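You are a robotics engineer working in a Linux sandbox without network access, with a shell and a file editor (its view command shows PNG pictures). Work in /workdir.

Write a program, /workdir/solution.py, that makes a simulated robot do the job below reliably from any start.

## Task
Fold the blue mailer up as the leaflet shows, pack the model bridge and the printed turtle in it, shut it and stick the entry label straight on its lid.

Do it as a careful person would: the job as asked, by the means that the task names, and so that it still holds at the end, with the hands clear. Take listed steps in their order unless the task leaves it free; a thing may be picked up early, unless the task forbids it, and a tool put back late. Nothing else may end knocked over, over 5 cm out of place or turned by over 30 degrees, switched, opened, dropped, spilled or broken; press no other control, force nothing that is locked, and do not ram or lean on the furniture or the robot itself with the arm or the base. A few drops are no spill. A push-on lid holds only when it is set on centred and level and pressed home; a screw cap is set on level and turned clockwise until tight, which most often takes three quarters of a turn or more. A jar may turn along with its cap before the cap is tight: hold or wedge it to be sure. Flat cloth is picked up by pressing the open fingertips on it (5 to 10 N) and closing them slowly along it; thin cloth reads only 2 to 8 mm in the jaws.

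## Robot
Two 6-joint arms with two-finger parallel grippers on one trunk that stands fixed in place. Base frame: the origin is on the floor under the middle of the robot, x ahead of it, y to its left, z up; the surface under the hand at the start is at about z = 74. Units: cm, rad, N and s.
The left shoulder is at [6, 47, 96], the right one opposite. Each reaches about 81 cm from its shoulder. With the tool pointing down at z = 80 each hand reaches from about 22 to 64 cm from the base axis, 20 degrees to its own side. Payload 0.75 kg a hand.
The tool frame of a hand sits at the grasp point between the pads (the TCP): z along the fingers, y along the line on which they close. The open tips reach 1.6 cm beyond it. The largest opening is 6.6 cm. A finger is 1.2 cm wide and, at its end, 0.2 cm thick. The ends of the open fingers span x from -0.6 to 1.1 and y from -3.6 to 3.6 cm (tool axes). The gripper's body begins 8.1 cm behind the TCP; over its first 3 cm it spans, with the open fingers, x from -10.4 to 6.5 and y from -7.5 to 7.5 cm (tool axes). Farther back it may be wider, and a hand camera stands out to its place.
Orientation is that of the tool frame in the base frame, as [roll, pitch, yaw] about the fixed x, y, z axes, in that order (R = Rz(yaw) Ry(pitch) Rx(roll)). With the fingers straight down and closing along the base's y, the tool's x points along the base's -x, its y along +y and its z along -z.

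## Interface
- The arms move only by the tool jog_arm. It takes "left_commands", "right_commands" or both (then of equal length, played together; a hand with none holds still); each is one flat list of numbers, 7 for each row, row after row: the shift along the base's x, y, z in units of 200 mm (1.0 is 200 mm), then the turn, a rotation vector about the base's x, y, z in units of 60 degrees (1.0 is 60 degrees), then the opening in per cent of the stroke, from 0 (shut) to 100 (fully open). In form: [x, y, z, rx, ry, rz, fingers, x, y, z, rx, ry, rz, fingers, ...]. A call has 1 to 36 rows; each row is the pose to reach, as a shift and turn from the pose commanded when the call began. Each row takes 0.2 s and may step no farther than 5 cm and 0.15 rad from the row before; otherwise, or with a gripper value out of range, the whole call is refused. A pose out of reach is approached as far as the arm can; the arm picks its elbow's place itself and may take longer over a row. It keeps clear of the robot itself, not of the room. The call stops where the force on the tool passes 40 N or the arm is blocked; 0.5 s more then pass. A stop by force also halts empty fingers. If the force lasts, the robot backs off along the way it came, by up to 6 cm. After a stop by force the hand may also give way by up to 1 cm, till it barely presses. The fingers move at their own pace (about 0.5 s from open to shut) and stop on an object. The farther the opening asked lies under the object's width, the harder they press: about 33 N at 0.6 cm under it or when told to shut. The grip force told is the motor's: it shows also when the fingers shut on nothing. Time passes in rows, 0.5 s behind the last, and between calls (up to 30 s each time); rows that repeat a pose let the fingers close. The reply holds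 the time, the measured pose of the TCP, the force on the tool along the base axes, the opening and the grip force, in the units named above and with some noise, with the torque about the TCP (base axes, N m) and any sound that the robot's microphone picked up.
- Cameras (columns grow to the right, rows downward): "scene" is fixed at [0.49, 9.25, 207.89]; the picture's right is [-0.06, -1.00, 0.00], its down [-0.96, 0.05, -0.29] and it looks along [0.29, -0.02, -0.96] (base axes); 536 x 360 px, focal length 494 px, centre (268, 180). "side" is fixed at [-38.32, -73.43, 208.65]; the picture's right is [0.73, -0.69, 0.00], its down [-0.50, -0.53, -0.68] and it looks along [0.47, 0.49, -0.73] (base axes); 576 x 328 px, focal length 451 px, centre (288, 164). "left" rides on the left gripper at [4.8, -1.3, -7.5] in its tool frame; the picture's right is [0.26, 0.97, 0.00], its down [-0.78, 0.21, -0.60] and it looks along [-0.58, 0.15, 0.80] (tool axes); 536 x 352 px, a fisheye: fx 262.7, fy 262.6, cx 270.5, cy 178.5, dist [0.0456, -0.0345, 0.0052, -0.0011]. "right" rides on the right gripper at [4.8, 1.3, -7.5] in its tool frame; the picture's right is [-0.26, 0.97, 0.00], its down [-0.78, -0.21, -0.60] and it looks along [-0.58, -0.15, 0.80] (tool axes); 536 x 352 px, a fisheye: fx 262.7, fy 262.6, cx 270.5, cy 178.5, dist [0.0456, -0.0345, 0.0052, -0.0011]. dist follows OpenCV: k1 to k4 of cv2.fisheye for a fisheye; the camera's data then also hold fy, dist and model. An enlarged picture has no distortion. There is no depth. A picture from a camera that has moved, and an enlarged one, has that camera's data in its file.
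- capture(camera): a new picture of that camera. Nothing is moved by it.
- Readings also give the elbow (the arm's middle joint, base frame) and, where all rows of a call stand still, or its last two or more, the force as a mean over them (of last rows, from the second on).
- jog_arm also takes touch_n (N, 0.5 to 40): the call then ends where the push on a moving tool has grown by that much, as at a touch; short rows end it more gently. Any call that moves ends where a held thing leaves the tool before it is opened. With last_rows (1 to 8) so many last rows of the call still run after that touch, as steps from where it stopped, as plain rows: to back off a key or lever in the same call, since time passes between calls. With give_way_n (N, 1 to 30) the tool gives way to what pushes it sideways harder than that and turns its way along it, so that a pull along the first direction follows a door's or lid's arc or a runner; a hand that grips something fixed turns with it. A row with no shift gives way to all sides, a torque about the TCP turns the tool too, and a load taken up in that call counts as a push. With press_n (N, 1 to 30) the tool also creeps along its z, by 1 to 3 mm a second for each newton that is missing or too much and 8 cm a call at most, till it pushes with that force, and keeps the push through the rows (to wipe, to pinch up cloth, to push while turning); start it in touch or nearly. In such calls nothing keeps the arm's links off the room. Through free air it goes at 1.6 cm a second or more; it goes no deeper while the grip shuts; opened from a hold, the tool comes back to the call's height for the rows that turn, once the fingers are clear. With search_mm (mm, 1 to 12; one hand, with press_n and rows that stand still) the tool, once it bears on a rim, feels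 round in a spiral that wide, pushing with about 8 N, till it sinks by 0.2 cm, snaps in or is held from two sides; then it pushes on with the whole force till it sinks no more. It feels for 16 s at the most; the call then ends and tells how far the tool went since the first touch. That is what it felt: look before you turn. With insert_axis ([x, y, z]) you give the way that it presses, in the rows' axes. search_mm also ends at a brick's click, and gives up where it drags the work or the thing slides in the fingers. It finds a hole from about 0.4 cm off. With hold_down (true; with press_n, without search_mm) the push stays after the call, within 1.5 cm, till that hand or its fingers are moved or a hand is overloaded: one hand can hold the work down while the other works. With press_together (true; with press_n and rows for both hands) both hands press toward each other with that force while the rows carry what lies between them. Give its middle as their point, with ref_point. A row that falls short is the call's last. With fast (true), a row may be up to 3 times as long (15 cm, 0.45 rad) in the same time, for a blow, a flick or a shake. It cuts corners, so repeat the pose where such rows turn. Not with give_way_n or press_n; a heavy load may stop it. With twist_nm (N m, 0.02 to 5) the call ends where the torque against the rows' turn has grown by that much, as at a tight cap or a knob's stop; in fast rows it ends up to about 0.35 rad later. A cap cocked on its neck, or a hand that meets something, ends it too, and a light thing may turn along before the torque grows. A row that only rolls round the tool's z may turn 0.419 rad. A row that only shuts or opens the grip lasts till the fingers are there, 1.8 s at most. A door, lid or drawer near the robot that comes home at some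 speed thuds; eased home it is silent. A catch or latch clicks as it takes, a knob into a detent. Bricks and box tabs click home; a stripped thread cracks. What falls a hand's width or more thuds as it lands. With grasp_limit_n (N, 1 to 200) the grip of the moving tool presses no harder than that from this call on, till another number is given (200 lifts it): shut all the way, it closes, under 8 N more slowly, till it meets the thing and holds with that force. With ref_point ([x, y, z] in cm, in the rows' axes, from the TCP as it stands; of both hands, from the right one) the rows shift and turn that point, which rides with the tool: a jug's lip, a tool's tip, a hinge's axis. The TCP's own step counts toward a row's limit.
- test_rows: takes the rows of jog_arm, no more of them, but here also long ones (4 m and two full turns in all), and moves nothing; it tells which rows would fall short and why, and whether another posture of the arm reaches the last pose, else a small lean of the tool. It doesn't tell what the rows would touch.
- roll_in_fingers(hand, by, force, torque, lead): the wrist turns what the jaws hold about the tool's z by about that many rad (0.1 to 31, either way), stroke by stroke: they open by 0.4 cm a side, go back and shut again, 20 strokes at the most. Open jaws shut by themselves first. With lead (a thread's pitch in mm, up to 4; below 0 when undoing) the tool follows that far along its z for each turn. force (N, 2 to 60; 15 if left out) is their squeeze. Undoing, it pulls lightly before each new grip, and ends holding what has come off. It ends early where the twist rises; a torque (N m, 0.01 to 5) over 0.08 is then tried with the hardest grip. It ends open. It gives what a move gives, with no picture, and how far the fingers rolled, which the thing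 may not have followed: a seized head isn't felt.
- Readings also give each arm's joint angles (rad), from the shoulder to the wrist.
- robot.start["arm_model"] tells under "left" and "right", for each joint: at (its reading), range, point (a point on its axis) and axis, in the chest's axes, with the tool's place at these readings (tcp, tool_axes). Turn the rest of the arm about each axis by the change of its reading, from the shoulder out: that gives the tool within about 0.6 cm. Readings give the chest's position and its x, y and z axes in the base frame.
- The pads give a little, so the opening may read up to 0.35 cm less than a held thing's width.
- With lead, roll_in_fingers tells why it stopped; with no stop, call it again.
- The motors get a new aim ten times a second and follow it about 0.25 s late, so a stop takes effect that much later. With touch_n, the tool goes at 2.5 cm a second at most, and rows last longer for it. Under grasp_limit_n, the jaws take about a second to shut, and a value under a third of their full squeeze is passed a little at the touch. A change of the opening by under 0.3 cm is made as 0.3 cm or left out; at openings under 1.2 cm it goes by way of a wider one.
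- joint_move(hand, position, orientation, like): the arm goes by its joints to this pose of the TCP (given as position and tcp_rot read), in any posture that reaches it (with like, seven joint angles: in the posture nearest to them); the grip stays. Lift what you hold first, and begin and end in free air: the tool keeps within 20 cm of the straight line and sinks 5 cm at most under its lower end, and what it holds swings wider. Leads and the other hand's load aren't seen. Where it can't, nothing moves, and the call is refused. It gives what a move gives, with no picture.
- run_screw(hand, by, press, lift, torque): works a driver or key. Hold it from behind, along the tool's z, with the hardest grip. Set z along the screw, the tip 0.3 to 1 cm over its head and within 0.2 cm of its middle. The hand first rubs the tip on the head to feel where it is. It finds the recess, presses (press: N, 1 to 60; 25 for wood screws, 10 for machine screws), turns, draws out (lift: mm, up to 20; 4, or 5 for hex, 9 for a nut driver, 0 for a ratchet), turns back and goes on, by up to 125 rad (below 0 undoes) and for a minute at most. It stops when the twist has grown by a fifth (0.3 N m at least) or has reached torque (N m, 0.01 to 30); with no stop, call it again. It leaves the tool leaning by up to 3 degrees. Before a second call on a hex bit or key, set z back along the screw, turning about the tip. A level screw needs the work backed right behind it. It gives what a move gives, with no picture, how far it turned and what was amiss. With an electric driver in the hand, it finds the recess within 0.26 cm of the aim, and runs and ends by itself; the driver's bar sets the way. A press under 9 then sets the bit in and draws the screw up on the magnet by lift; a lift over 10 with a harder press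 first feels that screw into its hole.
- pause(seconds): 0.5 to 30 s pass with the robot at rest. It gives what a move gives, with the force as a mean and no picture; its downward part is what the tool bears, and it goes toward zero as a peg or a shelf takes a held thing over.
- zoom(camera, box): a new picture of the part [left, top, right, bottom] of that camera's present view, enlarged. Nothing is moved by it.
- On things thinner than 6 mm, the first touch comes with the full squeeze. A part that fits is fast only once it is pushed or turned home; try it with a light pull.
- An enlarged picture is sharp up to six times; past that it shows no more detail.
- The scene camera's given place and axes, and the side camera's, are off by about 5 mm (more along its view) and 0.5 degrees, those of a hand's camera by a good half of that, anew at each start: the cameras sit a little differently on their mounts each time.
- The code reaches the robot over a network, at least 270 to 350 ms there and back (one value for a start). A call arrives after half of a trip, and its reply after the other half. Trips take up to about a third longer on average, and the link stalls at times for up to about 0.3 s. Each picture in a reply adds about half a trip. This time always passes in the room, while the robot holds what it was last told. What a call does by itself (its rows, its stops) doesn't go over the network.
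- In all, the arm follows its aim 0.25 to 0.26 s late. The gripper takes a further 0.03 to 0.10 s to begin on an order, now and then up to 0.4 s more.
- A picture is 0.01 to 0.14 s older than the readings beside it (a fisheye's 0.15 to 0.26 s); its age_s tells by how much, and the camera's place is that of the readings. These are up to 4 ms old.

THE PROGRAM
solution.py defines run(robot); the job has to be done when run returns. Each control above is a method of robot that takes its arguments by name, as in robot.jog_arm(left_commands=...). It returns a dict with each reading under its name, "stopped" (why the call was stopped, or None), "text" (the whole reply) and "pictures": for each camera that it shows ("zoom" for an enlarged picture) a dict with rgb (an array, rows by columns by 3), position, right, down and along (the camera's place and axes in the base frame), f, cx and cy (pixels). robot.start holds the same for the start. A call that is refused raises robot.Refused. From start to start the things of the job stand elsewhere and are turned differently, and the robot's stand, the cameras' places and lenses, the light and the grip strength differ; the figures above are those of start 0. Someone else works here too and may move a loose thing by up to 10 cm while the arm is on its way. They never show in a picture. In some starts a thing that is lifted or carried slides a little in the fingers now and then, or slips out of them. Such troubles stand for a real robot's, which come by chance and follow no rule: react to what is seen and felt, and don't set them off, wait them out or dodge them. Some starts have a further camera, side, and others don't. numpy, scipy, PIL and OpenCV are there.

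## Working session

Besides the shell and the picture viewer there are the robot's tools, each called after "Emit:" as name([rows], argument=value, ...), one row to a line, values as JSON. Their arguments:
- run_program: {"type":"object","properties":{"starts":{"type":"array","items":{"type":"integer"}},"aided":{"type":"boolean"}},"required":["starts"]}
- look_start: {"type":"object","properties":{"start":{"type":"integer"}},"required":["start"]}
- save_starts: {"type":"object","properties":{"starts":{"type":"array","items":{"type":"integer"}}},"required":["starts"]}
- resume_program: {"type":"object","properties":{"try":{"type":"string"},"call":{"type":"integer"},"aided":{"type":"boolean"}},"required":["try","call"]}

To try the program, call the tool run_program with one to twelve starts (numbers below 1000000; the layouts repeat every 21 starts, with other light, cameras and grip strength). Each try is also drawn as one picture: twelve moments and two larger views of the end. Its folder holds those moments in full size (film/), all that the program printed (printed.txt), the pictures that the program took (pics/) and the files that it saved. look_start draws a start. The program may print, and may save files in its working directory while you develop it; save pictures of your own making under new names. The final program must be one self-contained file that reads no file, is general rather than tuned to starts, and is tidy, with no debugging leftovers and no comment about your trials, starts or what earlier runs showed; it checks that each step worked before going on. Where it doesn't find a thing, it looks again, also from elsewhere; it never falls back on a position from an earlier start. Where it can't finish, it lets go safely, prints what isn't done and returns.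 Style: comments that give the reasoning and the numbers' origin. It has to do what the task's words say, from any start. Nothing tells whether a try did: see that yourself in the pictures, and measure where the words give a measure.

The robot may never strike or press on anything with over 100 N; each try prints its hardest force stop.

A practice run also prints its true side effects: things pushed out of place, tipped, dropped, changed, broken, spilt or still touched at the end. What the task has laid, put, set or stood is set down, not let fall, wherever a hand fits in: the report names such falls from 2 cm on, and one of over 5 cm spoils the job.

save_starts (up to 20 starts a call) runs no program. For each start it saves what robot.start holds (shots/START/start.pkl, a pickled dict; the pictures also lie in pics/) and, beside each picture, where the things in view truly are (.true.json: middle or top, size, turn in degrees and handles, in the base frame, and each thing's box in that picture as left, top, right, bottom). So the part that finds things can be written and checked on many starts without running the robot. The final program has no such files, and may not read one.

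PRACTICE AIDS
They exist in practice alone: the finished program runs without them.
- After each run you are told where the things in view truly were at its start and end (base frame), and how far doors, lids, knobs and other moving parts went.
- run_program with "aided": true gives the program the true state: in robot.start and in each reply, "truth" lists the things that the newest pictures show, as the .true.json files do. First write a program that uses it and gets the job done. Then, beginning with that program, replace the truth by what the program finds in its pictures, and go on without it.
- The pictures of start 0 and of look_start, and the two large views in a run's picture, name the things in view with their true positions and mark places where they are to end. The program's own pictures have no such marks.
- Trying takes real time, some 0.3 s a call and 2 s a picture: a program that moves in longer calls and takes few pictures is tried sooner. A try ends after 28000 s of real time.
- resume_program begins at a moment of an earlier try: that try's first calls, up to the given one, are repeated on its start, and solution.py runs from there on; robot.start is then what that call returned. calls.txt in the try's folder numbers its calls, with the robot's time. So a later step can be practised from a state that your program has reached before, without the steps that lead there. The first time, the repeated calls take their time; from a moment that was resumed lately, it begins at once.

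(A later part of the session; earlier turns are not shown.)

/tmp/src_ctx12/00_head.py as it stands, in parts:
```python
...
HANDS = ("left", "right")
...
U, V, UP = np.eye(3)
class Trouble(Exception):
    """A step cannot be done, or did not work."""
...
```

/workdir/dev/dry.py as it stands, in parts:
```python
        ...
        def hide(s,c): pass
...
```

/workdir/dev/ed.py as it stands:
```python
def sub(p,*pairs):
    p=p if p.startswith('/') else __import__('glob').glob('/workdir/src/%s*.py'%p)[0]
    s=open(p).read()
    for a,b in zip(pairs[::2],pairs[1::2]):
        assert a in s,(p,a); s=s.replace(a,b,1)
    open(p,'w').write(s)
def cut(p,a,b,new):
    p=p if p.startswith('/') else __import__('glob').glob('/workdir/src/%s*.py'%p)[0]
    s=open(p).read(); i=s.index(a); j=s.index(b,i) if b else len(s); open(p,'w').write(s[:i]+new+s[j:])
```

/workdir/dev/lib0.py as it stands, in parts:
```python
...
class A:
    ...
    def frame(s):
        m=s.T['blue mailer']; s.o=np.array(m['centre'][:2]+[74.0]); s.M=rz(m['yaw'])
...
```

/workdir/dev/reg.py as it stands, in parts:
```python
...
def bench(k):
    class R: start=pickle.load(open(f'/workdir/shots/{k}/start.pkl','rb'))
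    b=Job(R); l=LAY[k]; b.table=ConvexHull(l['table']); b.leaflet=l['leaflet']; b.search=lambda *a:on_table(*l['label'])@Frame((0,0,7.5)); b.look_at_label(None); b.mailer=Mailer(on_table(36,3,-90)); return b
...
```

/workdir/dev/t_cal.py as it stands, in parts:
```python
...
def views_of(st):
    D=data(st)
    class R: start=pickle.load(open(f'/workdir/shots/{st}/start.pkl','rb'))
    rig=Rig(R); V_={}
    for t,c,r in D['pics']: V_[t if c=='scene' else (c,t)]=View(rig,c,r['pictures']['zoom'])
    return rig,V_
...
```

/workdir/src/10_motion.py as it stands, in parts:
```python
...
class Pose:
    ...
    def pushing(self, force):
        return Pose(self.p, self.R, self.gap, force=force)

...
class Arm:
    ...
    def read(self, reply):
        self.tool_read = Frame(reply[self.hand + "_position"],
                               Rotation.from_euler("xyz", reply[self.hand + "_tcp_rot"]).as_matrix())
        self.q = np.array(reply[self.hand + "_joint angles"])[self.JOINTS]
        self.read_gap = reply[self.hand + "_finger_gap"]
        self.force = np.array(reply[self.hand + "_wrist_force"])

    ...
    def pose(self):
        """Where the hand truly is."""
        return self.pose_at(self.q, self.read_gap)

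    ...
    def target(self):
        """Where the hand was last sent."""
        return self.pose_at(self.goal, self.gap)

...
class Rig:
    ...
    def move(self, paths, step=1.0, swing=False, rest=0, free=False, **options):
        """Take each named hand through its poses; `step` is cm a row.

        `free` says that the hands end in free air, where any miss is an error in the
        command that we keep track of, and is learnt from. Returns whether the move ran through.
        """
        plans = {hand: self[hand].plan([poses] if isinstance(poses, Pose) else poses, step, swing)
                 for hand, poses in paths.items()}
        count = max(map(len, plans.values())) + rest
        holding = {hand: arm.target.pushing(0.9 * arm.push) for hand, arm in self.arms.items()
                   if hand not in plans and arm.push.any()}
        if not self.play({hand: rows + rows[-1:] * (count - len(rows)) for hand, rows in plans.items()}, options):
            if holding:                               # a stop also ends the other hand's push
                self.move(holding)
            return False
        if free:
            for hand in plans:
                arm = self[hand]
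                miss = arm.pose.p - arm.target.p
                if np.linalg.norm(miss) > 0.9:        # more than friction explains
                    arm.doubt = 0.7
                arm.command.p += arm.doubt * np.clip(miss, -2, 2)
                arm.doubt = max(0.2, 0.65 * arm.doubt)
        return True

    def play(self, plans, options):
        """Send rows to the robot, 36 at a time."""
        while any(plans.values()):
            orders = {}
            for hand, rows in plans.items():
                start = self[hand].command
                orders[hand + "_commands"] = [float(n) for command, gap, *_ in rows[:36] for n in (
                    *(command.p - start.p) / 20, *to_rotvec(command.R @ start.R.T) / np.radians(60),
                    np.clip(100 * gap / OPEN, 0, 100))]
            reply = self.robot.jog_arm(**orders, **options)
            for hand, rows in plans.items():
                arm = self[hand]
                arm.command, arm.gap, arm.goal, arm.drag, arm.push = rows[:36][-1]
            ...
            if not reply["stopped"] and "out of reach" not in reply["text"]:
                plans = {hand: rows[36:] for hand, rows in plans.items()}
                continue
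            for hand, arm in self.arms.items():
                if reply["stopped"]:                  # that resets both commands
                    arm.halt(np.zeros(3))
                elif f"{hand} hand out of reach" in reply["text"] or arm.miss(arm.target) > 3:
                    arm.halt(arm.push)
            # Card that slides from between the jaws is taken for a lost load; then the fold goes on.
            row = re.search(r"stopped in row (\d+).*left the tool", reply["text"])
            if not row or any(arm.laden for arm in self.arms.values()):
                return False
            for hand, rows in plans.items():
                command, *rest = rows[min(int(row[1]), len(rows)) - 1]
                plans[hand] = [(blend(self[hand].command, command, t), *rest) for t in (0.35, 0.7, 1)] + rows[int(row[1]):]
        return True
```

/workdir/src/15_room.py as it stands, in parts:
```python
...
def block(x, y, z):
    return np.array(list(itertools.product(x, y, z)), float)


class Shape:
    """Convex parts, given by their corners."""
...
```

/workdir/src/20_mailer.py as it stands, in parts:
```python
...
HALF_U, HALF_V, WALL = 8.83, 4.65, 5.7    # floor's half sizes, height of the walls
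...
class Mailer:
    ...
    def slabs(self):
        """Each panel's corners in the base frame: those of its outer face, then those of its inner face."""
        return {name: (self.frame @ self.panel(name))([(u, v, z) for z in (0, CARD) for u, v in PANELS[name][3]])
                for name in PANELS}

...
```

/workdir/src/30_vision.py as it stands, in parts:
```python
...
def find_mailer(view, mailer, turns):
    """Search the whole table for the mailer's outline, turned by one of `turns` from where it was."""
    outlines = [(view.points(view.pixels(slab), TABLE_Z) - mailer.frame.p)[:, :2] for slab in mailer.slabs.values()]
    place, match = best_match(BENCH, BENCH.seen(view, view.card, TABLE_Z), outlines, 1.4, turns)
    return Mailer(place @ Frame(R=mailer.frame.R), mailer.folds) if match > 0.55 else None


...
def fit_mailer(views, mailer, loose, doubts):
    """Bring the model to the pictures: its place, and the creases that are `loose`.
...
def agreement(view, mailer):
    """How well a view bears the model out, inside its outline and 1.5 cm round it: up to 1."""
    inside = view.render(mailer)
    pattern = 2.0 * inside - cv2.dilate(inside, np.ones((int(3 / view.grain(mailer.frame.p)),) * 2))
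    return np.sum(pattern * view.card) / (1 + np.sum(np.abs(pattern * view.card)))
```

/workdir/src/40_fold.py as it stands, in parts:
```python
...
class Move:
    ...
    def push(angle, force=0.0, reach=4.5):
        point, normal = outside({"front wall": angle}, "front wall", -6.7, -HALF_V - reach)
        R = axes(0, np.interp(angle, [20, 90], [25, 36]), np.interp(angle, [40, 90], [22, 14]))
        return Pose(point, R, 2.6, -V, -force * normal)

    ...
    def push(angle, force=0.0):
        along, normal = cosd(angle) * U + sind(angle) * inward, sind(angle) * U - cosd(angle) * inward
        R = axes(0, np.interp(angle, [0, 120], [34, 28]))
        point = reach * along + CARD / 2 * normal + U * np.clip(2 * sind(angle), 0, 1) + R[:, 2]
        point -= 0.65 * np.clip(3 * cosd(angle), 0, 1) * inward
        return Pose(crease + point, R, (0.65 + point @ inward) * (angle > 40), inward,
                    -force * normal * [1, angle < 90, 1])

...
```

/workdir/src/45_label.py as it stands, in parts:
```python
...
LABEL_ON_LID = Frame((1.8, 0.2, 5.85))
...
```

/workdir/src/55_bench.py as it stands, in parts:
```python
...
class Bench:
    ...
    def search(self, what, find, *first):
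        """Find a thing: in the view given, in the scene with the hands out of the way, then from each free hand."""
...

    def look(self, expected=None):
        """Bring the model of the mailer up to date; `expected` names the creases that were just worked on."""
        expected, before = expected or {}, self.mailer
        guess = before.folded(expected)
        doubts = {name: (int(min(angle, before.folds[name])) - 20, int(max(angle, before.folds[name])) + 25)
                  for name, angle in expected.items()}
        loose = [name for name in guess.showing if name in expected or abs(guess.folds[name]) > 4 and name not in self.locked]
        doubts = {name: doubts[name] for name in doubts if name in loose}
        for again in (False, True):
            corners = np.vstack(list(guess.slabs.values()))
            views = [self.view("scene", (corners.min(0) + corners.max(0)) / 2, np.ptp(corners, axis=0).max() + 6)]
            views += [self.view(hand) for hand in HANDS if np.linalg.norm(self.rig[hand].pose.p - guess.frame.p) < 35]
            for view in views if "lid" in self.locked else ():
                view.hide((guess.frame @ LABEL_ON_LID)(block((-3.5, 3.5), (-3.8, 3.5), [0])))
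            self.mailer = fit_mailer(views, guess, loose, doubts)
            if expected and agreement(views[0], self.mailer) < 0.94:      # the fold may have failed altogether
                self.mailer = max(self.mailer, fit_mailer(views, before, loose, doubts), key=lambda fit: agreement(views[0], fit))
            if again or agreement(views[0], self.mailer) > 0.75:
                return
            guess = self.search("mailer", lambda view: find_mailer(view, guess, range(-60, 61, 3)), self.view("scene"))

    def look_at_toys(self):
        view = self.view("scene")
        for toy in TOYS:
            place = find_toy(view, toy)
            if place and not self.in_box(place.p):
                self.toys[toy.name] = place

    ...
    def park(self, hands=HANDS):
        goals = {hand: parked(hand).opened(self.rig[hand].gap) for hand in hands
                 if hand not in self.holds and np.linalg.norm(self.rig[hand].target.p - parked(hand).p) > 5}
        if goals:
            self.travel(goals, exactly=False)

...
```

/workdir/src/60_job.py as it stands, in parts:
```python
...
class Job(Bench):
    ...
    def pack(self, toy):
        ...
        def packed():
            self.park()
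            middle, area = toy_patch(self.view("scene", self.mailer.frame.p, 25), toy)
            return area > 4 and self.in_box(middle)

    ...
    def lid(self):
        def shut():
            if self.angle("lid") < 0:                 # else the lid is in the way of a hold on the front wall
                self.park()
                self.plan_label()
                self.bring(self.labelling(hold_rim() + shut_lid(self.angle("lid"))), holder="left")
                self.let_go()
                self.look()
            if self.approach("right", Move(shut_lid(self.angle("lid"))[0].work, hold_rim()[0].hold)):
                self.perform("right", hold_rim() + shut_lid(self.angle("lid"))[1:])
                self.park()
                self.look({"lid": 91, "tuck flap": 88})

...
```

```bash
cd /workdir && cat src/30_vision.py
```

```text
# ---------------------------------------------------------------- seeing

def nudged(frame, by):
    """A frame shifted (cm) and turned (rad) in its own axes."""
    return frame @ Frame(by[:3], from_rotvec(by[3:]))


def on_table(x, y, yaw):
    return Frame((x, y, TABLE_Z), rz(yaw))


def fill(image, outline, value):
    cv2.fillConvexPoly(image, np.round(16 * np.clip(outline, -2e4, 2e4)).astype(np.int32), value, shift=4)


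def sample(image, pixels):
    return ndimage.map_coordinates(image, pixels.T[::-1], order=1, mode="nearest")


class Camera:
    """The camera that took a picture, without distortion: enlarged pictures have none."""

    def __init__(self, rig, name, picture):
        self.rig, self.name = rig, name
        self.size = np.array(picture["rgb"].shape[1::-1])
        self.lens = np.array([[picture["f"], 0, picture["cx"] - 0.5], [0, picture["f"], picture["cy"] - 0.5], [0, 0, 1]])
        self.given = camera_frame(picture)
        if name in HANDS:
            self.q = rig[name].inverse(self.given @ rig[name].camera.inv())[0]
        self.place()

    def place(self):
        """Work out where the camera truly was, from the present calibration."""
        if self.name in HANDS:
            arm = self.rig[self.name]
            self.tool = arm.forward(self.q + arm.offsets)
            self.eye = nudged(self.tool @ arm.camera, arm.mount)
        else:
            self.eye = nudged(self.given, self.rig.scene_mount)

    def pixels(self, points):
        seen = (np.asarray(points, float) - self.eye.p) @ self.eye.R
        return seen[..., :2] / np.maximum(seen[..., 2:], 0.5) * self.lens[0, 0] + self.lens[:2, 2]

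    def points(self, pixels, z):
        """What these pixels show if it lies at the height z."""
        rays = np.c_[(pixels - self.lens[:2, 2]) / self.lens[0, 0], np.ones(len(pixels))] @ self.eye.R.T
        return self.eye.p + rays * (z - self.eye.p[2]) / np.minimum(rays[:, 2:], -1e-3)

    def grain(self, point):
        """The size of a pixel there."""
        return np.linalg.norm(point - self.eye.p) / self.lens[0, 0]


class View(Camera):
    """A picture, and what its colours tell."""

    def __init__(self, rig, name, picture):
        super().__init__(rig, name, picture)
        self.rgb = cv2.GaussianBlur(picture["rgb"].astype(np.float32), (0, 0), 0.7)
        self.shares = self.rgb / (self.rgb.sum(2, keepdims=True) + 30)
        red, green, blue = np.moveaxis(self.shares, 2, 0)
        # In any light the card reads over 0.2, the table about -0.18 and the black robot about 0.
        self.blue = blue - red
        self.wood = (self.blue < -0.09) & (np.abs(red - green - 0.1) < 0.055)
        self.level = np.median(self.rgb[self.wood].mean(1)) if self.wood.any() else 130
        self.light = self.rgb.mean(2) / self.level
        # 1 on the card's faces, -1 on its brown cut edges and beside it, 0 where it may be hidden.
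        self.card = (np.clip((self.blue - 0.12) / 0.06, 0, 1)
                     - np.clip((0.05 - self.blue) / 0.05, 0, 1) * np.clip((self.light - 0.45) / 0.15, 0, 1))
        self.card[self.shows(BRIDGE) | self.shows(TURTLE)] = 0
        for arm in rig.arms.values():
            forearm = np.vstack([joint + block(*3 * [(-3, 3)]) for joint in arm.links(arm.q + arm.offsets)[:2]])
            parts = [forearm] + [arm.pose.tool(part) for part in hand_shape(arm.hand, round(arm.read_gap)).parts]
            for part in parts[-2:] if arm.hand == name else parts:    # a hand sees only its own fingers
                self.hide(part)

    def hide(self, corners):
        """Take nothing for known about the card behind a convex thing."""
        if self.eye.inv()(corners)[:, 2].max() > 1:
            fill(self.card, cv2.convexHull(np.float32(self.pixels(corners))), 0)

    def shows(self, toy):
        """The pixels that have a toy's colour."""
        return self.shares[..., toy.colour] - np.delete(self.shares, toy.colour, 2).max(2) > toy.purity

    def render(self, mailer):
        """1 where the card's faces would show: what lies flat is painted first, then the rest from far to near."""
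        def order(name):
            return mailer.slabs[name][:, 2].max() > TABLE_Z + 1, -self.grain(mailer.slabs[name].mean(0))

        image = np.zeros(self.card.shape, np.uint8)
        for name in sorted(mailer.showing, key=order):
            corners = np.float32(self.pixels(mailer.slabs[name]))
            fill(image, cv2.convexHull(corners), 1)
            for face in corners[CUT_FACES[name]]:
                if cv2.contourArea(face, oriented=True) < 0:
                    fill(image, face, 0)
        return image

    def card_edges(self):
        """Where card borders on the table, to a fraction of a pixel, and the directions to the table."""
        mask = (self.blue > 0.05).astype(np.uint8)
        rows, columns = np.nonzero(mask > cv2.erode(mask, cv2.getStructuringElement(cv2.MORPH_CROSS, (3, 3))))
        slope = np.column_stack([g[rows, columns] for g in np.gradient(self.blue)[::-1]]) + 1e-9
        out = -unit(slope)
        pixels = np.c_[columns, rows] + out * ((self.blue[rows, columns] - 0.05) / np.linalg.norm(slope, axis=1))[:, None]
        sure = (sample(self.blue, pixels - 2.5 * out) > 0.15) & (sample(self.blue, pixels + 2.5 * out) < -0.08)
        return pixels[sure], out[sure]


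class Chart:
    """A level grid, for looking at the table straight from above."""

    def __init__(self, low, high, scale):
        self.low, self.scale = np.array(low, float), scale
        self.size = tuple(np.round((np.array(high) - low) * scale).astype(int))

    def cells(self, points):
        return (np.asarray(points)[..., :2] - self.low) * self.scale

    def points(self, cells):
        return np.asarray(cells) / self.scale + self.low

    def drawn(self, outlines, margin=0.0):
        """A mask of the hulls of some sets of points, and of a margin round them."""
        image = np.zeros(self.size[::-1], np.uint8)
        for outline in outlines:
            fill(image, cv2.convexHull(np.float32(self.cells(outline))), 1)
        return cv2.dilate(image, cv2.getStructuringElement(cv2.MORPH_ELLIPSE, (2 * round(margin * self.scale) + 1,) * 2))

    def seen(self, view, image, z):
        """One of a view's images, as if all that it shows lay at the height z."""
        rays = np.column_stack([U / self.scale, V / self.scale, np.r_[self.low, z] - view.eye.p])
        return cv2.warpPerspective(image, view.lens @ view.eye.R.T @ rays, self.size,
                                   flags=cv2.INTER_LINEAR | cv2.WARP_INVERSE_MAP)


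BENCH = Chart((0, -75), (100, 75), 3)                 # all that the arms reach


def best_match(chart, image, outlines, margin, yaws=range(-180, 180, 3)):
    """Where a shape lies best in an image that is 1 inside it and -1 round it, and how well (up to 1)."""
    reach = np.ceil(max(np.linalg.norm(outline, axis=1).max() for outline in outlines) + margin)
    patch, best = Chart((-reach, -reach), (reach, reach), chart.scale), []
    image = np.pad(np.float32(image), patch.size[0] // 2)
    for yaw in yaws:
        turned = [np.asarray(outline) @ rz(yaw)[:2, :2].T for outline in outlines]
        pattern = 2 * np.float32(patch.drawn(turned)) - patch.drawn(turned, margin)
        _, match, _, cell = cv2.minMaxLoc(cv2.matchTemplate(image, pattern, cv2.TM_CCORR))
        best.append((match / np.abs(pattern).sum(), *chart.points(cell), yaw))
    match, *place = max(best)
    return on_table(*place), match


def largest_patch(mask):
    patches, count = ndimage.label(mask)
    return patches == 1 + np.argmax(np.bincount(patches.ravel(), minlength=2)[1:])


def find_table(view):
    """The outline of as much of the table as the view shows; what lies on it may cut it into patches."""
    wood = BENCH.seen(view, np.float32(view.wood), TABLE_Z) > 0.5
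    patches = ndimage.label(ndimage.binary_opening(wood, iterations=2))[0]
    sizes = np.bincount(patches[patches > 0], minlength=1)
    cells = np.argwhere(sizes[patches] > 0.15 * sizes.max())[:, ::-1]
    return BENCH.points(cells[ConvexHull(cells).vertices]) if len(cells) > 9000 else None


def find_mailer(view, mailer, turns):
    """Search the whole table for the mailer's outline, turned by one of `turns` from where it was."""
    outlines = [(view.points(view.pixels(slab), TABLE_Z) - mailer.frame.p)[:, :2] for slab in mailer.slabs.values()]
    place, match = best_match(BENCH, BENCH.seen(view, view.card, TABLE_Z), outlines, 1.4, turns)
    return Mailer(place @ Frame(R=mailer.frame.R), mailer.folds) if match > 0.55 else None


def find_leaflet(view, table):
    """The corners of the leaflet's stand: it is 42 cm wide and 27 high, and leans back by 14."""
    paper = np.float32(view.light > 0.6) - 2 * view.wood - (view.card > 0)
    foot = [(0, -21), (9, -21), (9, 21), (0, 21)]
    place, match = best_match(BENCH, BENCH.seen(view, paper, TABLE_Z) * BENCH.drawn([table]), [foot], 3, range(-45, 46))
    corners = np.r_[block((-0.3, 14), (-21.5, 21.5), (-9, 0)), block([13.7], (-21.5, 21.5), [27.5])]
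    return place(corners) if match > 0.3 else None


def label_paper(chart, view, z):
    """What is white at the height z, with the print on it filled in."""
    white = np.float32((view.light > 0.8) & ~view.wood & (view.blue <= 0.12))
    return cv2.morphologyEx(chart.seen(view, white, z), cv2.MORPH_CLOSE, np.ones((chart.scale,) * 2))


def label_in(view, frame):
    """How the label lies in a frame in whose plane it is expected; the fingers may hide some of it."""
    chart, view = Chart((-7, -7), (7, 7), 13), copy.copy(view)
    view.eye = frame.inv() @ view.eye
    ground = chart.seen(view, np.float32(view.wood | (view.blue > 0.12)), 0)
    place, match = best_match(chart, label_paper(chart, view, 0) - ground, [rectangle(*LABEL_HALF)], 0.8, range(-40, 41))
    return Frame(place.p - TABLE_Z * UP, place.R) if match > 0.4 else None


def find_label(view):
    """The white label on the dark feeder, with its y axis pointing into that: roughly, then finely."""
    chart = BENCH
    for _ in range(2):
        white = label_paper(chart, view, LABEL_Z)
        dark = chart.seen(view, np.float32(view.light < 0.65), LABEL_Z) * (1 - white)
        image = white - dark - 0.5 * chart.seen(view, np.float32(view.wood), LABEL_Z)
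        place, match = best_match(chart, image, [rectangle(*LABEL_HALF)], 1.4, np.arange(0, 180, 9 / chart.scale))
        ahead, behind = (sample(dark, chart.cells(place(block((-4, 0, 4), (5 * s, 7 * s), [0])))).mean() for s in (1, -1))
        chart = Chart(place.p[:2] - 9, place.p[:2] + 9, 13)
    return place @ Frame((LABEL_Z - TABLE_Z) * UP, rz(180 * (behind > ahead))) if match > 0.65 else None


def toy_patch(view, toy):
    """The middle of the largest patch of a toy's colour, and its area (cm2)."""
    cells = np.argwhere(largest_patch(BENCH.seen(view, np.float32(view.shows(toy)), TABLE_Z + toy.level) > 0.5))
    return BENCH.points(cells.sum(0)[::-1] / max(len(cells), 1)), len(cells) / BENCH.scale ** 2


def find_toy(view, toy):
    """A toy by its colour and outline, with its x axis along it."""
    middle = toy_patch(view, toy)[0]
    chart = Chart(middle - 7, middle + 7, 12)
    mask = chart.seen(view, np.float32(view.shows(toy)), TABLE_Z + toy.level)
    place, match = best_match(chart, 2 * mask - 1, toy.outlines, 0.7)
    return place if match > 0.65 else None


FINGER_CORNERS = np.array([(0.7, -3.4, 1.6), (0.7, 3.4, 1.6)])      # of the open fingers' ends, tool frame


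def finger_corners(views):
    """Where a hand's camera shows them: the farthest points of what is grey and dark in all its views."""
    camera = copy.copy(views[0])
    camera.eye = camera.rig[camera.name].camera
    beside = np.sort([np.maximum(np.ptp(view.rgb, axis=2) / view.level, view.light - 0.45) for view in views], axis=0)[-2]
    found = []
    for corner in FINGER_CORNERS:
        expected, root = camera.pixels([corner, corner * (0, 1.25, 1)])
        pixels = expected + block(*2 * [np.arange(-20, 20, 0.25)], [0])[:, :2]
        values = sample(beside, pixels).reshape(160, 160)
        finger = pixels[largest_patch(values < np.percentile(values, 65) / 2).ravel()]
        found.append(finger[np.argsort(finger @ (root - expected))[:30]].mean(0))
    return np.array(found)


def calibrate(rig, views, blank):
    """Fit the joints' offsets and the cameras' mounts so that all views agree on the flat blank's outline.

    Returns where the blank truly lies, and how far its edges remain off (pixels).
    """
    chart, flat = Chart((-30, -20), (30, 35), 40), Mailer(Frame())
    mask = chart.drawn(flat.slabs.values())
    beyond = (cv2.distanceTransform(1 - mask, cv2.DIST_L2, 0) - cv2.distanceTransform(mask, cv2.DIST_L2, 0)) / chart.scale
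    edges = [view.card_edges() for view in views]
    corners = [(own[0], finger_corners(own)) for own in ([view for view in views if view.name == hand] for hand in HANDS)]
    # How large each unknown may be (cm and rad), after the robot's data sheet. The last is the blur's
    # share in the outline (pixels).
    sizes = np.r_[2 * ([0.02, 0.02, 0.02, 0.04, 0.04, 0.04] + [0.3] * 3 + [0.005] * 3),
                  0.5, 0.5, 1.0, [0.009] * 3, 5, 5, 0.1, 0.5]

    def adopt(x):
        x = x * sizes
        for hand, part in zip(HANDS, x[:24].reshape(2, 2, 6)):
            rig[hand].offsets, rig[hand].mount = part
        rig.scene_mount = x[24:30]
        for view in views:
            view.place()
        return blank @ Frame((x[30], x[31], 0), rz(np.degrees(x[32]))), x[33]

    def distances(view, pixels, frame):
        return sample(beyond, chart.cells(frame.inv()(view.points(pixels, TABLE_Z + CARD))))

    def misses(x):
        frame, blur = adopt(x)
        return np.concatenate([distances(view, pixels, frame) / grain - blur for view, pixels, grain in chosen])

    def cost(x, gate):
        """Stray pixels count little; so does each of the others, for those of a view share their errors."""
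        outline = 0.3 * np.arctan(misses(x) / (3 * gate))
        fingers = [view.pixels(view.tool(FINGER_CORNERS)) - pixels for view, pixels in corners]
        return np.r_[outline, np.ravel(fingers), x]

    x = np.zeros(len(sizes))
    for gate in (5, 2.5, 1.2, 0.5, 0.25):
        frame, chosen = adopt(x)[0], []
        for view, (pixels, out) in zip(views, edges):
            here = distances(view, pixels, frame)
            grain = np.linalg.norm(view.points(pixels + out, TABLE_Z) - view.points(pixels, TABLE_Z), axis=1)
            agrees = distances(view, pixels + out, frame) - here > 0.6 * grain
            keep = np.flatnonzero(agrees & (np.abs(here) < gate) & (grain < 0.5))
            keep = keep[::len(keep) // 300 + 1]
            chosen.append((view, pixels[keep], grain[keep]))
        x = least_squares(cost, x, lambda x, gate: approx_fprime(x, cost, 0.01, gate), max_nfev=12, args=(gate,)).x
    return adopt(x)[0], np.median(np.abs(misses(x)))


def fit_mailer(views, mailer, loose, doubts):
    """Bring the model to the pictures: its place, and the creases that are `loose`.

    `doubts` gives a range of angles for each crease that may be anywhere in it. Differences are
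    blurred, less and less, so that edges attract each other from afar and still settle finely.
    """
    def model(x):
        return Mailer(on_table(*x[:3]), {**mailer.folds, **dict(zip(loose, x[3:]))})

    def differences(x, blur):
        guess, parts = model(x), []
        for view, (known, blue) in zip(views, evidence):
            shrink = min(1, view.grain(mailer.frame.p) / blur)
            coarse = cv2.resize(view.render(guess) * known - blue, None, fx=shrink, fy=shrink, interpolation=cv2.INTER_AREA)
            parts.append(cv2.GaussianBlur(coarse, (0, 0), 1).ravel())
        return np.concatenate(parts)

    def scan():
        for name, (low, high) in doubts.items():
            i = 3 + loose.index(name)
            tries = [np.r_[x[:i], angle, x[i + 1:]] for angle in (x[i], *range(low, high + 1, 5))]
            costs = [np.sum(differences(t, 0.25) ** 2) + 0.01 * abs(t[i] - mailer.folds[name])
                     + 100 * max(0, TABLE_Z - 0.4 - model(t).slabs[name][:, 2].min()) for t in tries]
            x[i] = expected[i] = tries[np.argmin(costs)][i]

    evidence = [(np.abs(view.card), np.maximum(view.card, 0)) for view in views]
    expected = np.array([*mailer.frame.p[:2], mailer.frame.yaw, *(mailer.folds[name] for name in loose)])
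    levers = np.array([1, 1, 4] + [5 if name == "lid" else 9 for name in loose])      # what shifts an edge by 1 cm
    trust = np.array([0.1] * 3 + [0.4] * len(loose))
    x = expected.copy()
    for blur in (1.2, 1.0, 0.6, 0.5, 0.3, 0.2, 0.2):
        if blur in (1.2, 0.5):
            scan()
        slopes = np.array([(differences(x + d, blur) - differences(x - d, blur)) / blur for d in np.diag(levers) * blur / 2])
        pull = slopes @ differences(x, blur) + trust ** 2 * (x - expected) / levers
        x -= levers * np.clip(np.linalg.solve(slopes @ slopes.T + np.diag(trust ** 2), pull), -2 * blur, 2 * blur)
    return model(x)


def agreement(view, mailer):
    """How well a view bears the model out, inside its outline and 1.5 cm round it: up to 1."""
    inside = view.render(mailer)
    pattern = 2.0 * inside - cv2.dilate(inside, np.ones((int(3 / view.grain(mailer.frame.p)),) * 2))
    return np.sum(pattern * view.card) / (1 + np.sum(np.abs(pattern * view.card)))
```

```bash
cd /workdir && python3 - <<'E'
import glob,re,collections,numpy as np
A=collections.defaultdict(list)
for f in glob.glob('runs/1[01][036]_start*/trace.txt'):
    if f[5:8] not in('106','110','113'): continue
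    s=0
    for l in open(f):
        m=re.match(r'== (\d+)',l)
        if m: s=int(m[1])+1
        m=re.match(r'\s+[lL] (\d+) .* a(-?\d\.\d+)',l)
        if m: A[s].append((float(m[2]),f[5:8]+f[14:16]+':'+m[1]))
for s in sorted(A):
    a=sorted(A[s]); print(s,len(a),np.percentile([x[0] for x in a],[5,50]).round(2),[x for x in a if x[0]<.88][:14])
E
cat dev/rep.py; cat src/50_place.py
```

```text
0 36 [0.97 0.98] []
1 355 [0.97 0.98] [(0.75, '11387:64'), (0.76, '10647:109'), (0.8, '11068:128'), (0.81, '11380:54'), (0.82, '11389:94')]
2 193 [0.96 0.98] [(0.83, '11068:209'), (0.84, '10647:215'), (0.85, '11389:187')]
3 265 [0.96 0.98] []
4 268 [0.97 0.98] []
5 281 [0.97 0.98] []
6 293 [0.96 0.98] []
7 81 [0.97 0.99] []
8 108 [0.97 0.99] []
9 106 [0.97 0.99] []
10 153 [0.96 0.98] []
11 177 [0.94 0.98] []
12 132 [0.95 0.98] [(0.87, '11070:491'), (0.87, '11070:502')]
13 142 [0.96 0.98] [(0.26, '11385:566'), (0.76, '11385:548'), (0.77, '11385:552'), (0.79, '11385:544'), (0.8, '11387:543')]
14 263 [0.88 0.97] [(0.78, '11387:544'), (0.78, '11387:549'), (0.78, '11387:550'), (0.78, '11387:554'), (0.78, '11387:555'), (0.78, '11387:559'), (0.78, '11387:560')]
import sys,pickle,glob,json,os,numpy as np,time
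from PIL import Image
exec(''.join(open(f).read() for f in sorted(glob.glob('/workdir/src/*.py'))))
np.set_printoptions(suppress=True,precision=2,linewidth=200)
def ab(n): return 'lid' if n=='lid' else ''.join(w[0] for w in n.split())
class Run:
    def __init__(s,name):
        s.d=sorted(glob.glob('/workdir/runs/%s'%name))[-1]; st=int(s.d.split('start')[1]); s.looks=[]
        class R: start=pickle.load(open(s.d+'/start.pkl' if os.path.exists(s.d+'/start.pkl') else f'/workdir/shots/{st}/start.pkl','rb'))
        s.rig=Rig(R); z=[int(l.split()[0]) for l in open(s.d+'/calls.txt') if 'zoom' in l]
        s.files=dict(zip(z[::-1],sorted(glob.glob(s.d+'/pics/*zoom.png'),key=lambda f:-int(f.split('/')[-1].split('_')[0]))))
        with open(s.d+'/looks.pkl','rb') as f:
            while 1:
                try: s.looks.append(pickle.load(f))
                except EOFError: break
    def pic(s,call):
        f=s.files[call]; p=json.load(open(f[:-3]+'json')); p['rgb']=np.array(Image.open(f).convert('RGB')); return p
    def at(s,call): return min(s.looks,key=lambda l:abs(l['views'][-1][1]-call))
    def views(s,l):
        for h in HANDS: s.rig[h].offsets,s.rig[h].mount=l['cal'][0][h]
        s.rig.scene_mount=l['cal'][1]; out=[]
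        for name,call,arms in l['views']:
            for h in HANDS: s.rig[h].q,s.rig[h].read_gap=arms[h]
            out.append(View(s.rig,name,s.pic(call)))
        return out
def M(t): return Mailer(on_table(*t[0]),t[1])
def overlay(v,m):
    im=np.uint8(v.rgb).copy(); im[v.card==0]=im[v.card==0]*.6+np.array([40,0,40])
    if m is not None:
        r=v.render(m); im[cv2.morphologyEx(r,cv2.MORPH_GRADIENT,np.ones((2,2)))>0]=(255,255,0)
    return im
def show(ims,cols=3,h=360,out='/tmp/a.png'):
    ims=[cv2.resize(i,(i.shape[1]*h//i.shape[0],h),interpolation=cv2.INTER_AREA) for i in ims]
    rows=[np.hstack(ims[i:i+cols]) for i in range(0,len(ims),cols)]; w=max(r.shape[1] for r in rows)
    Image.fromarray(np.vstack([np.pad(r,((0,0),(0,w-r.shape[1]),(0,0))) for r in rows])).save(out)
def tr(l): return {n:l['truth']['blue mailer '+n]['now'] for n in PANELS if 'blue mailer '+n in l['truth']}
if __name__=='__main__':
    ims=[]
    for a in sys.argv[1:]:
        n,cs=a.split(':'); r=Run(n)
        for c in cs.split(','):
            l=r.at(int(c)); vs=r.views(l); print([(v[0],v[1]) for v in l['views']],' '.join('%s=%.0f/%s'%(ab(k),v,'%.0f'%tr(l)[k] if k in tr(l) else '') for k,v in l['fit'][1].items() if abs(v)>3))
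            ims+=[overlay(v,M(l['fit'])) for v in vs]+[np.zeros((360,2,3),np.uint8)]*(3-len(vs))
    show(ims)

# ---------------------------------------------------------------- where to work
# No one place suits all folds: the arms' reach, the robot's platform, the feeder and the
# leaflet each rule out some. So the mailer is moved to where the next fold has room.

class Stage:
    """Moves that are made with the mailer in one place, and the room that they and the card need.

    `beside` are points in the base frame of which the shut box has to stay clear.
    """

    def __init__(self, worker, moves, folds=None, beside=None):
        self.beside = beside
        poses = {hand: [pose for move in moves for pose in move.paths(worker).get(hand, [])] for hand in HANDS}
        self.tools = {hand: stacked([blend(a.tool, b.tool, share) for a, b in zip(own, own[1:] + own[-1:]) for share in (0, 0.5)])
                      for hand, own in poses.items() if own}
        bulk = {pose: pose.tool(hand_shape(hand, round(pose.gap)).points) for hand in HANDS for pose in poses[hand]}
        card = [] if folds is None else [Mailer(Frame(), folds).shape.points]
        self.points = lowest(np.vstack([*bulk.values(), *card]), 1.0)
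        self.feet = np.vstack([FLOOR, *(pose.p for pose in bulk if pose.p[2] < 1)])
        # A pose's command lies about 1 mm a newton beyond it.
        lows = {pose: np.min(np.maximum((bulk[pose] + 0.1 * pose.force) @ V, (bulk[pose] + 0.1 * pose.force) @ UP - 21)) for pose in bulk}
        self.nearest = {hand: min(poses[hand], key=lows.get) for hand in self.tools}

    def ease(self, rig, frame):
        return min(rig[hand].ease(frame @ tools)[1].min() for hand, tools in self.tools.items())

    def margins(self, bench, frame):
        """What is to spare with the mailer at `frame`, the cheapest sums first."""
        yield bench.on_table(frame(self.feet)) - 0.5
        yield self.ease(bench.rig, frame)
        yield bench.room.distance(frame(self.points)) - 0.4
        if self.beside is not None:
            yield SHUT_BOX.distance(frame.inv()(self.beside)) - 0.4
        for hand, pose in self.nearest.items():
            yield leeway(bench.rig[hand], pose.placed(frame))


def lowest(points, spacing):
    """The lowest point of each column: nothing overhangs, so the others need no check."""
    points = points[np.argsort(points[:, 2])]
    return points[np.unique(np.round(points[:, :2] / spacing), axis=0, return_index=True)[1]]


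def nearest(points, others):
    """How near to the others, seen from above, those of `points` come that are low enough to touch a toy."""
    return np.linalg.norm(points[points[:, 2] < TABLE_Z + 4, None, :2] - others[:, :2], axis=2).min(initial=99)


def margin(bench, stages, frame, least=-np.inf):
    """What all the stages have to spare at `frame`; the sums stop once it is under `least`."""
    for spare in itertools.accumulate((m for stage in stages for m in stage.margins(bench, frame)), min):
        if spare < least:
            break
    return spare


def best_place(bench, stages, enough=2.2):
    """Where the stages have most room, up to `enough`, preferring places near by and square to the robot."""
    def cost(place):
        return 0.02 * abs(place[2] + 90) + 0.02 * np.linalg.norm(place[:2] - bench.mailer.frame.p[:2])

    score, best = -np.inf, None
    places = block(range(24, 57, 2), range(-21, 34, 3), range(-130, -49, 10))
    for _ in range(3):                                # a coarse grid, then twice a finer one round its best
        for place in sorted(places, key=cost):
            if enough - cost(place) <= score:
                break
            worth = min(margin(bench, stages, on_table(*place), score + cost(place)), enough) - cost(place)
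            if worth > score:
                score, best = worth, place
        places = best + block((-2, -1, 0, 1, 2), (-3, -1.5, 0, 1.5, 3), (-5, 0, 5))
    return on_table(*best)


def route(bench, goal, holder=None):
    """Frames, under 1 cm of travel apart, by which the mailer slides to `goal` clear of the room and in its holder's reach.

    The grid holds places of the flat blank's middle, about which it turns in the least room.
    """
    def place(frame):
        return np.r_[frame(middle)[:2], frame.yaw]

    def spare(R):
        limits = [bench.room.distance(spots + outline @ R.T), bench.on_table(spots + (0.6 * FLOOR - middle) @ R.T)]
        if holder:
            limits.append(3 * bench.rig[holder].ease(Frame(spots[:, 0] + R @ grip.p, R @ grip.R))[1])
        return np.min(limits, axis=0)

    middle, low, size, counts = 3.3 * V, np.array([20, -36, 0]), np.array([2, 2, 7.5]), np.array([24, 40, 48])
    outline = lowest(Mailer(Frame(), bench.mailer.folds).shape.points, 2.0) - middle
    if holder:
        grip = FRONT_GRIP.of(holder).shifted(-middle).tool
        outline = np.vstack([outline, lowest(grip(hand_shape(holder, 0).points), 1.5)])
    spots = block(*(low[i] + size[i] * np.arange(counts[i]) for i in (0, 1)), [TABLE_Z])[:, None]
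    spares = np.stack([spare(rz(yaw)) for yaw in size[2] * np.arange(counts[2])], -1).reshape(counts)
    toll = np.interp(spares, [-5, 0, 1, 2, 4], [500, 40, 6, 1.5, 0])
    toll[0] = toll[:, 0] = 1e4                        # only the turn wraps round
    steps = block(*3 * [(-1, 0, 1)]).astype(int)
    lengths = np.linalg.norm(steps, axis=1)
    first, last = (np.round((place(frame) - low) / size).astype(int) for frame in (bench.mailer.frame, goal))
    ahead, before = np.full(counts, 1e6), None
    ahead[tuple(last % counts)] = 0
    while not np.array_equal(ahead, before):
        before = ahead
        ahead = np.minimum(ahead, toll + ndimage.grey_erosion(ahead, structure=-lengths.reshape(3, 3, 3), mode="wrap"))
    cells = [first]
    while ahead[tuple(cells[-1] % counts)] > 0:
        cells.append(cells[-1] + steps[np.argmin(ahead[tuple(((cells[-1] + steps) % counts).T)] + 0.99 * lengths)])
    end = place(goal)
    end[2] = size[2] * cells[-1][2] + wrap(end[2] - size[2] * cells[-1][2])
    way = np.array([place(bench.mailer.frame), *(low + size * cell for cell in cells[1:-1]), end])
    for _ in range(3):
        way[1:-1] = (way[:-2] + 2 * way[1:-1] + way[2:]) / 4
    along = np.r_[0, np.cumsum(np.linalg.norm(np.diff(way, axis=0) * (1, 1, 0.3), axis=1))]
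    way = np.column_stack([np.interp(np.linspace(0, along[-1], int(along[-1]) + 2), along, part) for part in way.T])
    return [on_table(*spot) @ Frame(-middle) for spot in way]


DRAG_PRESS = 19                           # N; 0.45 of that is the card's friction on the table
STROKE = 16                               # cm at most, for the fingers creep over the card by a tenth of their way


def stroke(bench, frames, spare=1.0, turns=(0,)):
    """Tracks for the fingertips of both hands, pressed on flat card, that slide it along the first of `frames`.

    The farther apart they press, the better the card follows a turn.
    """
    def track(hand, spot, R):
        poses = []
        for frame, way in zip(frames[:STROKE], np.gradient([frame(spot) for frame in frames], axis=0)):
            pose = Pose(frame(spot), R, 1.0, force=DRAG_PRESS * (0.45 * unit(way + 1e-3 * UP) - UP))
            q, ease = bench.rig[hand].ease(pose.tool)
            if (ease < 0.5 or bench.on_table(pose.p[None]) < 2 or leeway(bench.rig[hand], pose) < 0.8
                    or clearance(bench.rig[hand], q, 1, bench.room) < spare + 0.2
                    or raised and raised.gap(hand_shape(hand, 1), frame.inv() @ pose.tool) < spare):
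                break
            poses.append(pose)
        return poses

    def tracks(hand):
        leans = [axes(turn - 90 * SIDE[hand], tilt) for turn in turns for tilt in (20, -3)]
        found = (max((track(hand, spot, R) for R in leans), key=len) for spot in spots)
        return [poses for poses in found if len(poses) > 1]

    def spots_on(slab):
        (u, v, _), (width, depth, _) = slab.mean(0), np.ptp(slab, axis=0)
        across = (u - 5, u + 5) if width > 13 else [u] * int(width > 2)
        return block(across, (v - 2.5, v + 2.5) if depth > 8.5 else [v], [0.5])

    def worth(pair):
        return min(map(len, pair)) * (np.linalg.norm(pair[0][0].p - pair[1][0].p) - 8)

    slabs = Mailer(Frame(), bench.mailer.folds).slabs.values()
    if "lid" in bench.locked:
        spots, raised = block((-5.5, 5.5), [0.5], [WALL + 0.4]), None
    else:
        spots = [spot for slab in slabs if slab[:, 2].max() <= 0.8 for spot in spots_on(slab)]
        raised = [slab for slab in slabs if slab[:, 2].max() > 0.8]
        raised = raised and Shape(raised)
    for pair in sorted(itertools.product(*map(tracks, HANDS)), key=worth, reverse=True):
        if all(hand_shape("left", 1).gap(hand_shape("right", 1), left.tool.inv() @ right.tool) > 2 for left, right in zip(*pair)):
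            return dict(zip(HANDS, zip(*zip(*pair))))
    if spare == 1.0:                                  # a tight place: with less to spare, and more ways to turn the hands
        return stroke(bench, frames, 0.5, (0, -25, 25))
    raise Trouble("the hands find no hold by which to slide the blank")
```

```bash
cd /workdir && export OMP_NUM_THREADS=1; python3 - <<'E'
exec(open('dev/ed.py').read())
sub('10','''        holding = {hand: arm.target.pushing(0.9 * arm.push) for hand, arm in self.arms.items()
                   if hand not in plans and arm.push.any()}
        if not self.play({hand: rows + rows[-1:] * (count - len(rows)) for hand, rows in plans.items()}, options):
            if holding:                               # a stop also ends the other hand's push
                self.move(holding)
            return False
''','''        if not self.play({hand: rows + rows[-1:] * (count - len(rows)) for hand, rows in plans.items()}, options):
            return False
''','''        """Send rows to the robot, 36 at a time."""
''','''        """Send rows to the robot, 36 at a time."""
        holding = {hand: arm.target.pushing(0.9 * arm.push) for hand, arm in self.arms.items()
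                   if hand not in plans and arm.push.any()}
''','''            # Card that slides from''','''            if holding:                               # a stop also ends the other hand's push
                self.move(holding)
            # Card that slides from''')
cut('55','    def look(self, expected=None):','    def look_at_toys','''    def views_of(self, mailer):
        """Pictures of the mailer from above, and from the hands that are near it."""
        corners = np.vstack(list(mailer.slabs.values()))
        views = [self.view("scene", (corners.min(0) + corners.max(0)) / 2, np.ptp(corners, axis=0).max() + 6)]
        views += [self.view(hand) for hand in HANDS if np.linalg.norm(self.rig[hand].pose.p - mailer.frame.p) < 35]
        for view in views if "lid" in self.locked else ():
            view.hide((mailer.frame @ LABEL_ON_LID)(block((-3.5, 3.5), (-3.8, 3.5), [0])))
        return views

    def look(self, expected=None):
        """Bring the model of the mailer up to date; `expected` names the creases that were just worked on.

        A right model agrees with the picture by 0.94 or more, or by 0.75 where the card overhangs the table.
        """
        def best_with(guess, views):
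            fit = fit_mailer(views, guess, loose, doubts)
            fits[fit] = agreement(views[0], fit)
            self.mailer = max(fits, key=fits.get)
            return fits[self.mailer]

        def folded(share):
            return before.folded({name: (1 - share) * before.folds[name] + share * angle for name, angle in expected.items()})

        expected, before, fits, turns = expected or {}, self.mailer, {}, range(-60, 61, 3)
        guess = folded(1)
        loose = [name for name in guess.showing if name in expected or abs(guess.folds[name]) > 4 and name not in self.locked]
        doubts = {name: (int(min(angle, before.folds[name])) - 20, int(max(angle, before.folds[name])) + 25)
                  for name, angle in expected.items() if name in loose}
        views = self.views_of(guess)
        best = best_with(guess, views)
        if best < 0.94 and expected:                  # the fold may have failed altogether
            best = best_with(before, views)
        if best < 0.87:                               # or half way, and the mailer may have been moved
            scene = self.view("scene")
            for share in (0, 0.35, 0.7, 1) if expected else [1]:
                found = find_mailer(scene, folded(share), turns)
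                if found:
                    best = best_with(found, self.views_of(found))
        if best < 0.7:
            found = self.search("mailer", lambda view: find_mailer(view, guess, turns))
            if best_with(found, self.views_of(found)) < 0.6:
                self.mailer = before
                raise Trouble("the mailer does not look as it should")

''')
sub('60','if self.angle("lid") < 0:                 # else the lid is in the way of a hold on the front wall',
 'if self.angle("lid") < -30:               # else its wing is in the way of a hold on the front wall',
 '''                self.park()
                self.look({"lid": 91, "tuck flap": 88})''','''                self.park(["right"])                  # from above, a lid that is ajar looks shut; not so from the left hand
                self.look({"lid": 91, "tuck flap": 88})''')
sub('50','for turn in turns for tilt in (20, -3)]','for turn in turns for tilt in tilts]',
'''    if "lid" in bench.locked:
        spots, raised = block((-5.5, 5.5), [0.5], [WALL + 0.4]), None
''','''    if "lid" in bench.locked:                         # so near each other, the hands have to lean well apart
        spots, raised, tilts = block((-5.5, 5.5), [0.5], [WALL + 0.4]), None, [40]
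''','''        raised = raised and Shape(raised)
''','''        raised, tilts = raised and Shape(raised), (20, -3)
''','by which to slide the blank','by which to slide the mailer')
E
python3 dev/rep.py 113_start87:64 106_start47:109 113_start80:54; cat src/15_room.py | sed -n 60,149p
```

```text
[('scene', 62), ('left', 63), ('right', 64)] 
[('scene', 107), ('left', 108), ('right', 109)] 
[('scene', 52), ('left', 53), ('right', 54)] 
    """How far a command is from the platform: the robot refuses by that, not by where the hand is."""
    return 9.0 if command.p[0] > 42 else PLATFORM.distance(command(hand_shape(hand, round(gap)).points))


def leeway(arm, pose):
    """The same for a pose, if the hand comes to it along its push, or else from above."""
    if pose.p[0] > 42:
        return 9.0
    q = arm.ease(pose.tool)[0]
    return off_platform(arm.hand, arm.command_for(q, np.sign(arm.give(q, pose.force - UP)), pose.force), pose.gap)


class Traffic:
    """Finds free ways for the hands among the things in the room."""

    def __init__(self, rig, shapes):
        self.rig, self.shapes = rig, shapes
        self.start = {hand: (rig[hand].goal, rig[hand].gap) for hand in HANDS}

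    def between_hands(self, places):
        tools = [self.rig[h].forward(places[h][0] + self.rig[h].offsets) for h in HANDS]
        left, right = (hand_shape(h, round(places[h][1]), self.rig[h].laden) for h in HANDS)
        return left.gap(right, tools[0].inv() @ tools[1])

    def is_free(self, places, ways, least=-np.inf):
        """Whether the hands can take these ways together: with 1.5 cm to spare, or what their ends have.

        At their ends they may touch the work, unless `least` says what they have to keep to spare.
        """
        tracks = {}
        for hand, poses in ways.items():
            tracks[hand] = track = [places[hand]]
            for pose in poses:
                path = self.rig[hand].between(track[-1][0], pose, 2.5, True)
                track += zip(path, np.linspace(track[-1][1], pose.gap, len(path) + 1)[1:])

        def gaps(row):
            now = {**places, **{hand: track[min(row, len(track) - 1)] for hand, track in tracks.items()}}
            return np.array([self.between_hands(now)]
                            + [clearance(self.rig[hand], *now[hand], shape) for hand in tracks for shape in self.shapes]
                            + [leeway(self.rig[hand], self.rig[hand].pose_at(*now[hand])) for hand in tracks])

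        rows = max(map(len, tracks.values()))
        last = gaps(rows)
        needed = np.minimum(1.5, np.minimum(gaps(0), last) - 0.35)
        return last[0] > 0.3 and last.min() > least and all(np.all(gaps(row) > needed) for row in range(1, rows - 1))

    def way(self, places, hand, goal):
        """Poses that take one hand to its goal while the other stands: straight, over the top or round outside."""
        here = self.rig[hand].pose_at(*places[hand])
        ways, beside = [[goal]], np.array([-4, -3 * SIDE[hand], 0])
        for out, height in itertools.product((0, 8, 16), (3, 9, 14, 20, 26)):
            a, b = (p.raised(max(0, TABLE_Z + height - p.p[2])) for p in (here, goal))
            aside = [p.shifted((-0.3 * out, -SIDE[hand] * out, 0)) for p in (a, b) if out]
            ways += [[first, *aside, *last, goal] for last in ([b], [goal.backed(5)], [b.shifted(beside), goal.shifted(beside)])
                     for first in (a, here.backed(5))]
        for way in ways:
            try:
                if self.is_free(places, {hand: way}):
                    return way
            except OutOfReach:
                continue
        raise Trouble(f"the {hand} hand finds no free way to {np.round(goal.p)}")

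    def legs(self, goals, busy):
        """Moves, one after the other, that take the hands to their goals; a hand that is not busy may make way."""
        orders = list(itertools.permutations(goals.items()))
        orders += [((OTHER[order[0][0]], parked(OTHER[order[0][0]])), *order) for order in orders if not busy]
        for order in orders:
            places, legs = dict(self.start), []
            try:
                for hand, goal in order:
                    legs.append({hand: self.way(places, hand, goal)})
                    places[hand] = (self.rig[hand].angles_for(goal), goal.gap)
            except Trouble as trouble:
                reason = trouble
                continue
            together = {hand: way for leg in legs for hand, way in leg.items()}
            return [together] if len(legs) == 2 and self.is_free(self.start, together) else legs
        raise reason


def parked(hand):
    """High up at the hand's own side, where it hides little of the table."""
    return Pose((27, -SIDE[hand] * 50, TABLE_Z + 22), axes(180 + 30 * SIDE[hand]))


def standing_by(hand):
    return Pose((33, -SIDE[hand] * 32, TABLE_Z + 16), axes(-110 * SIDE[hand], 10), 4)
```

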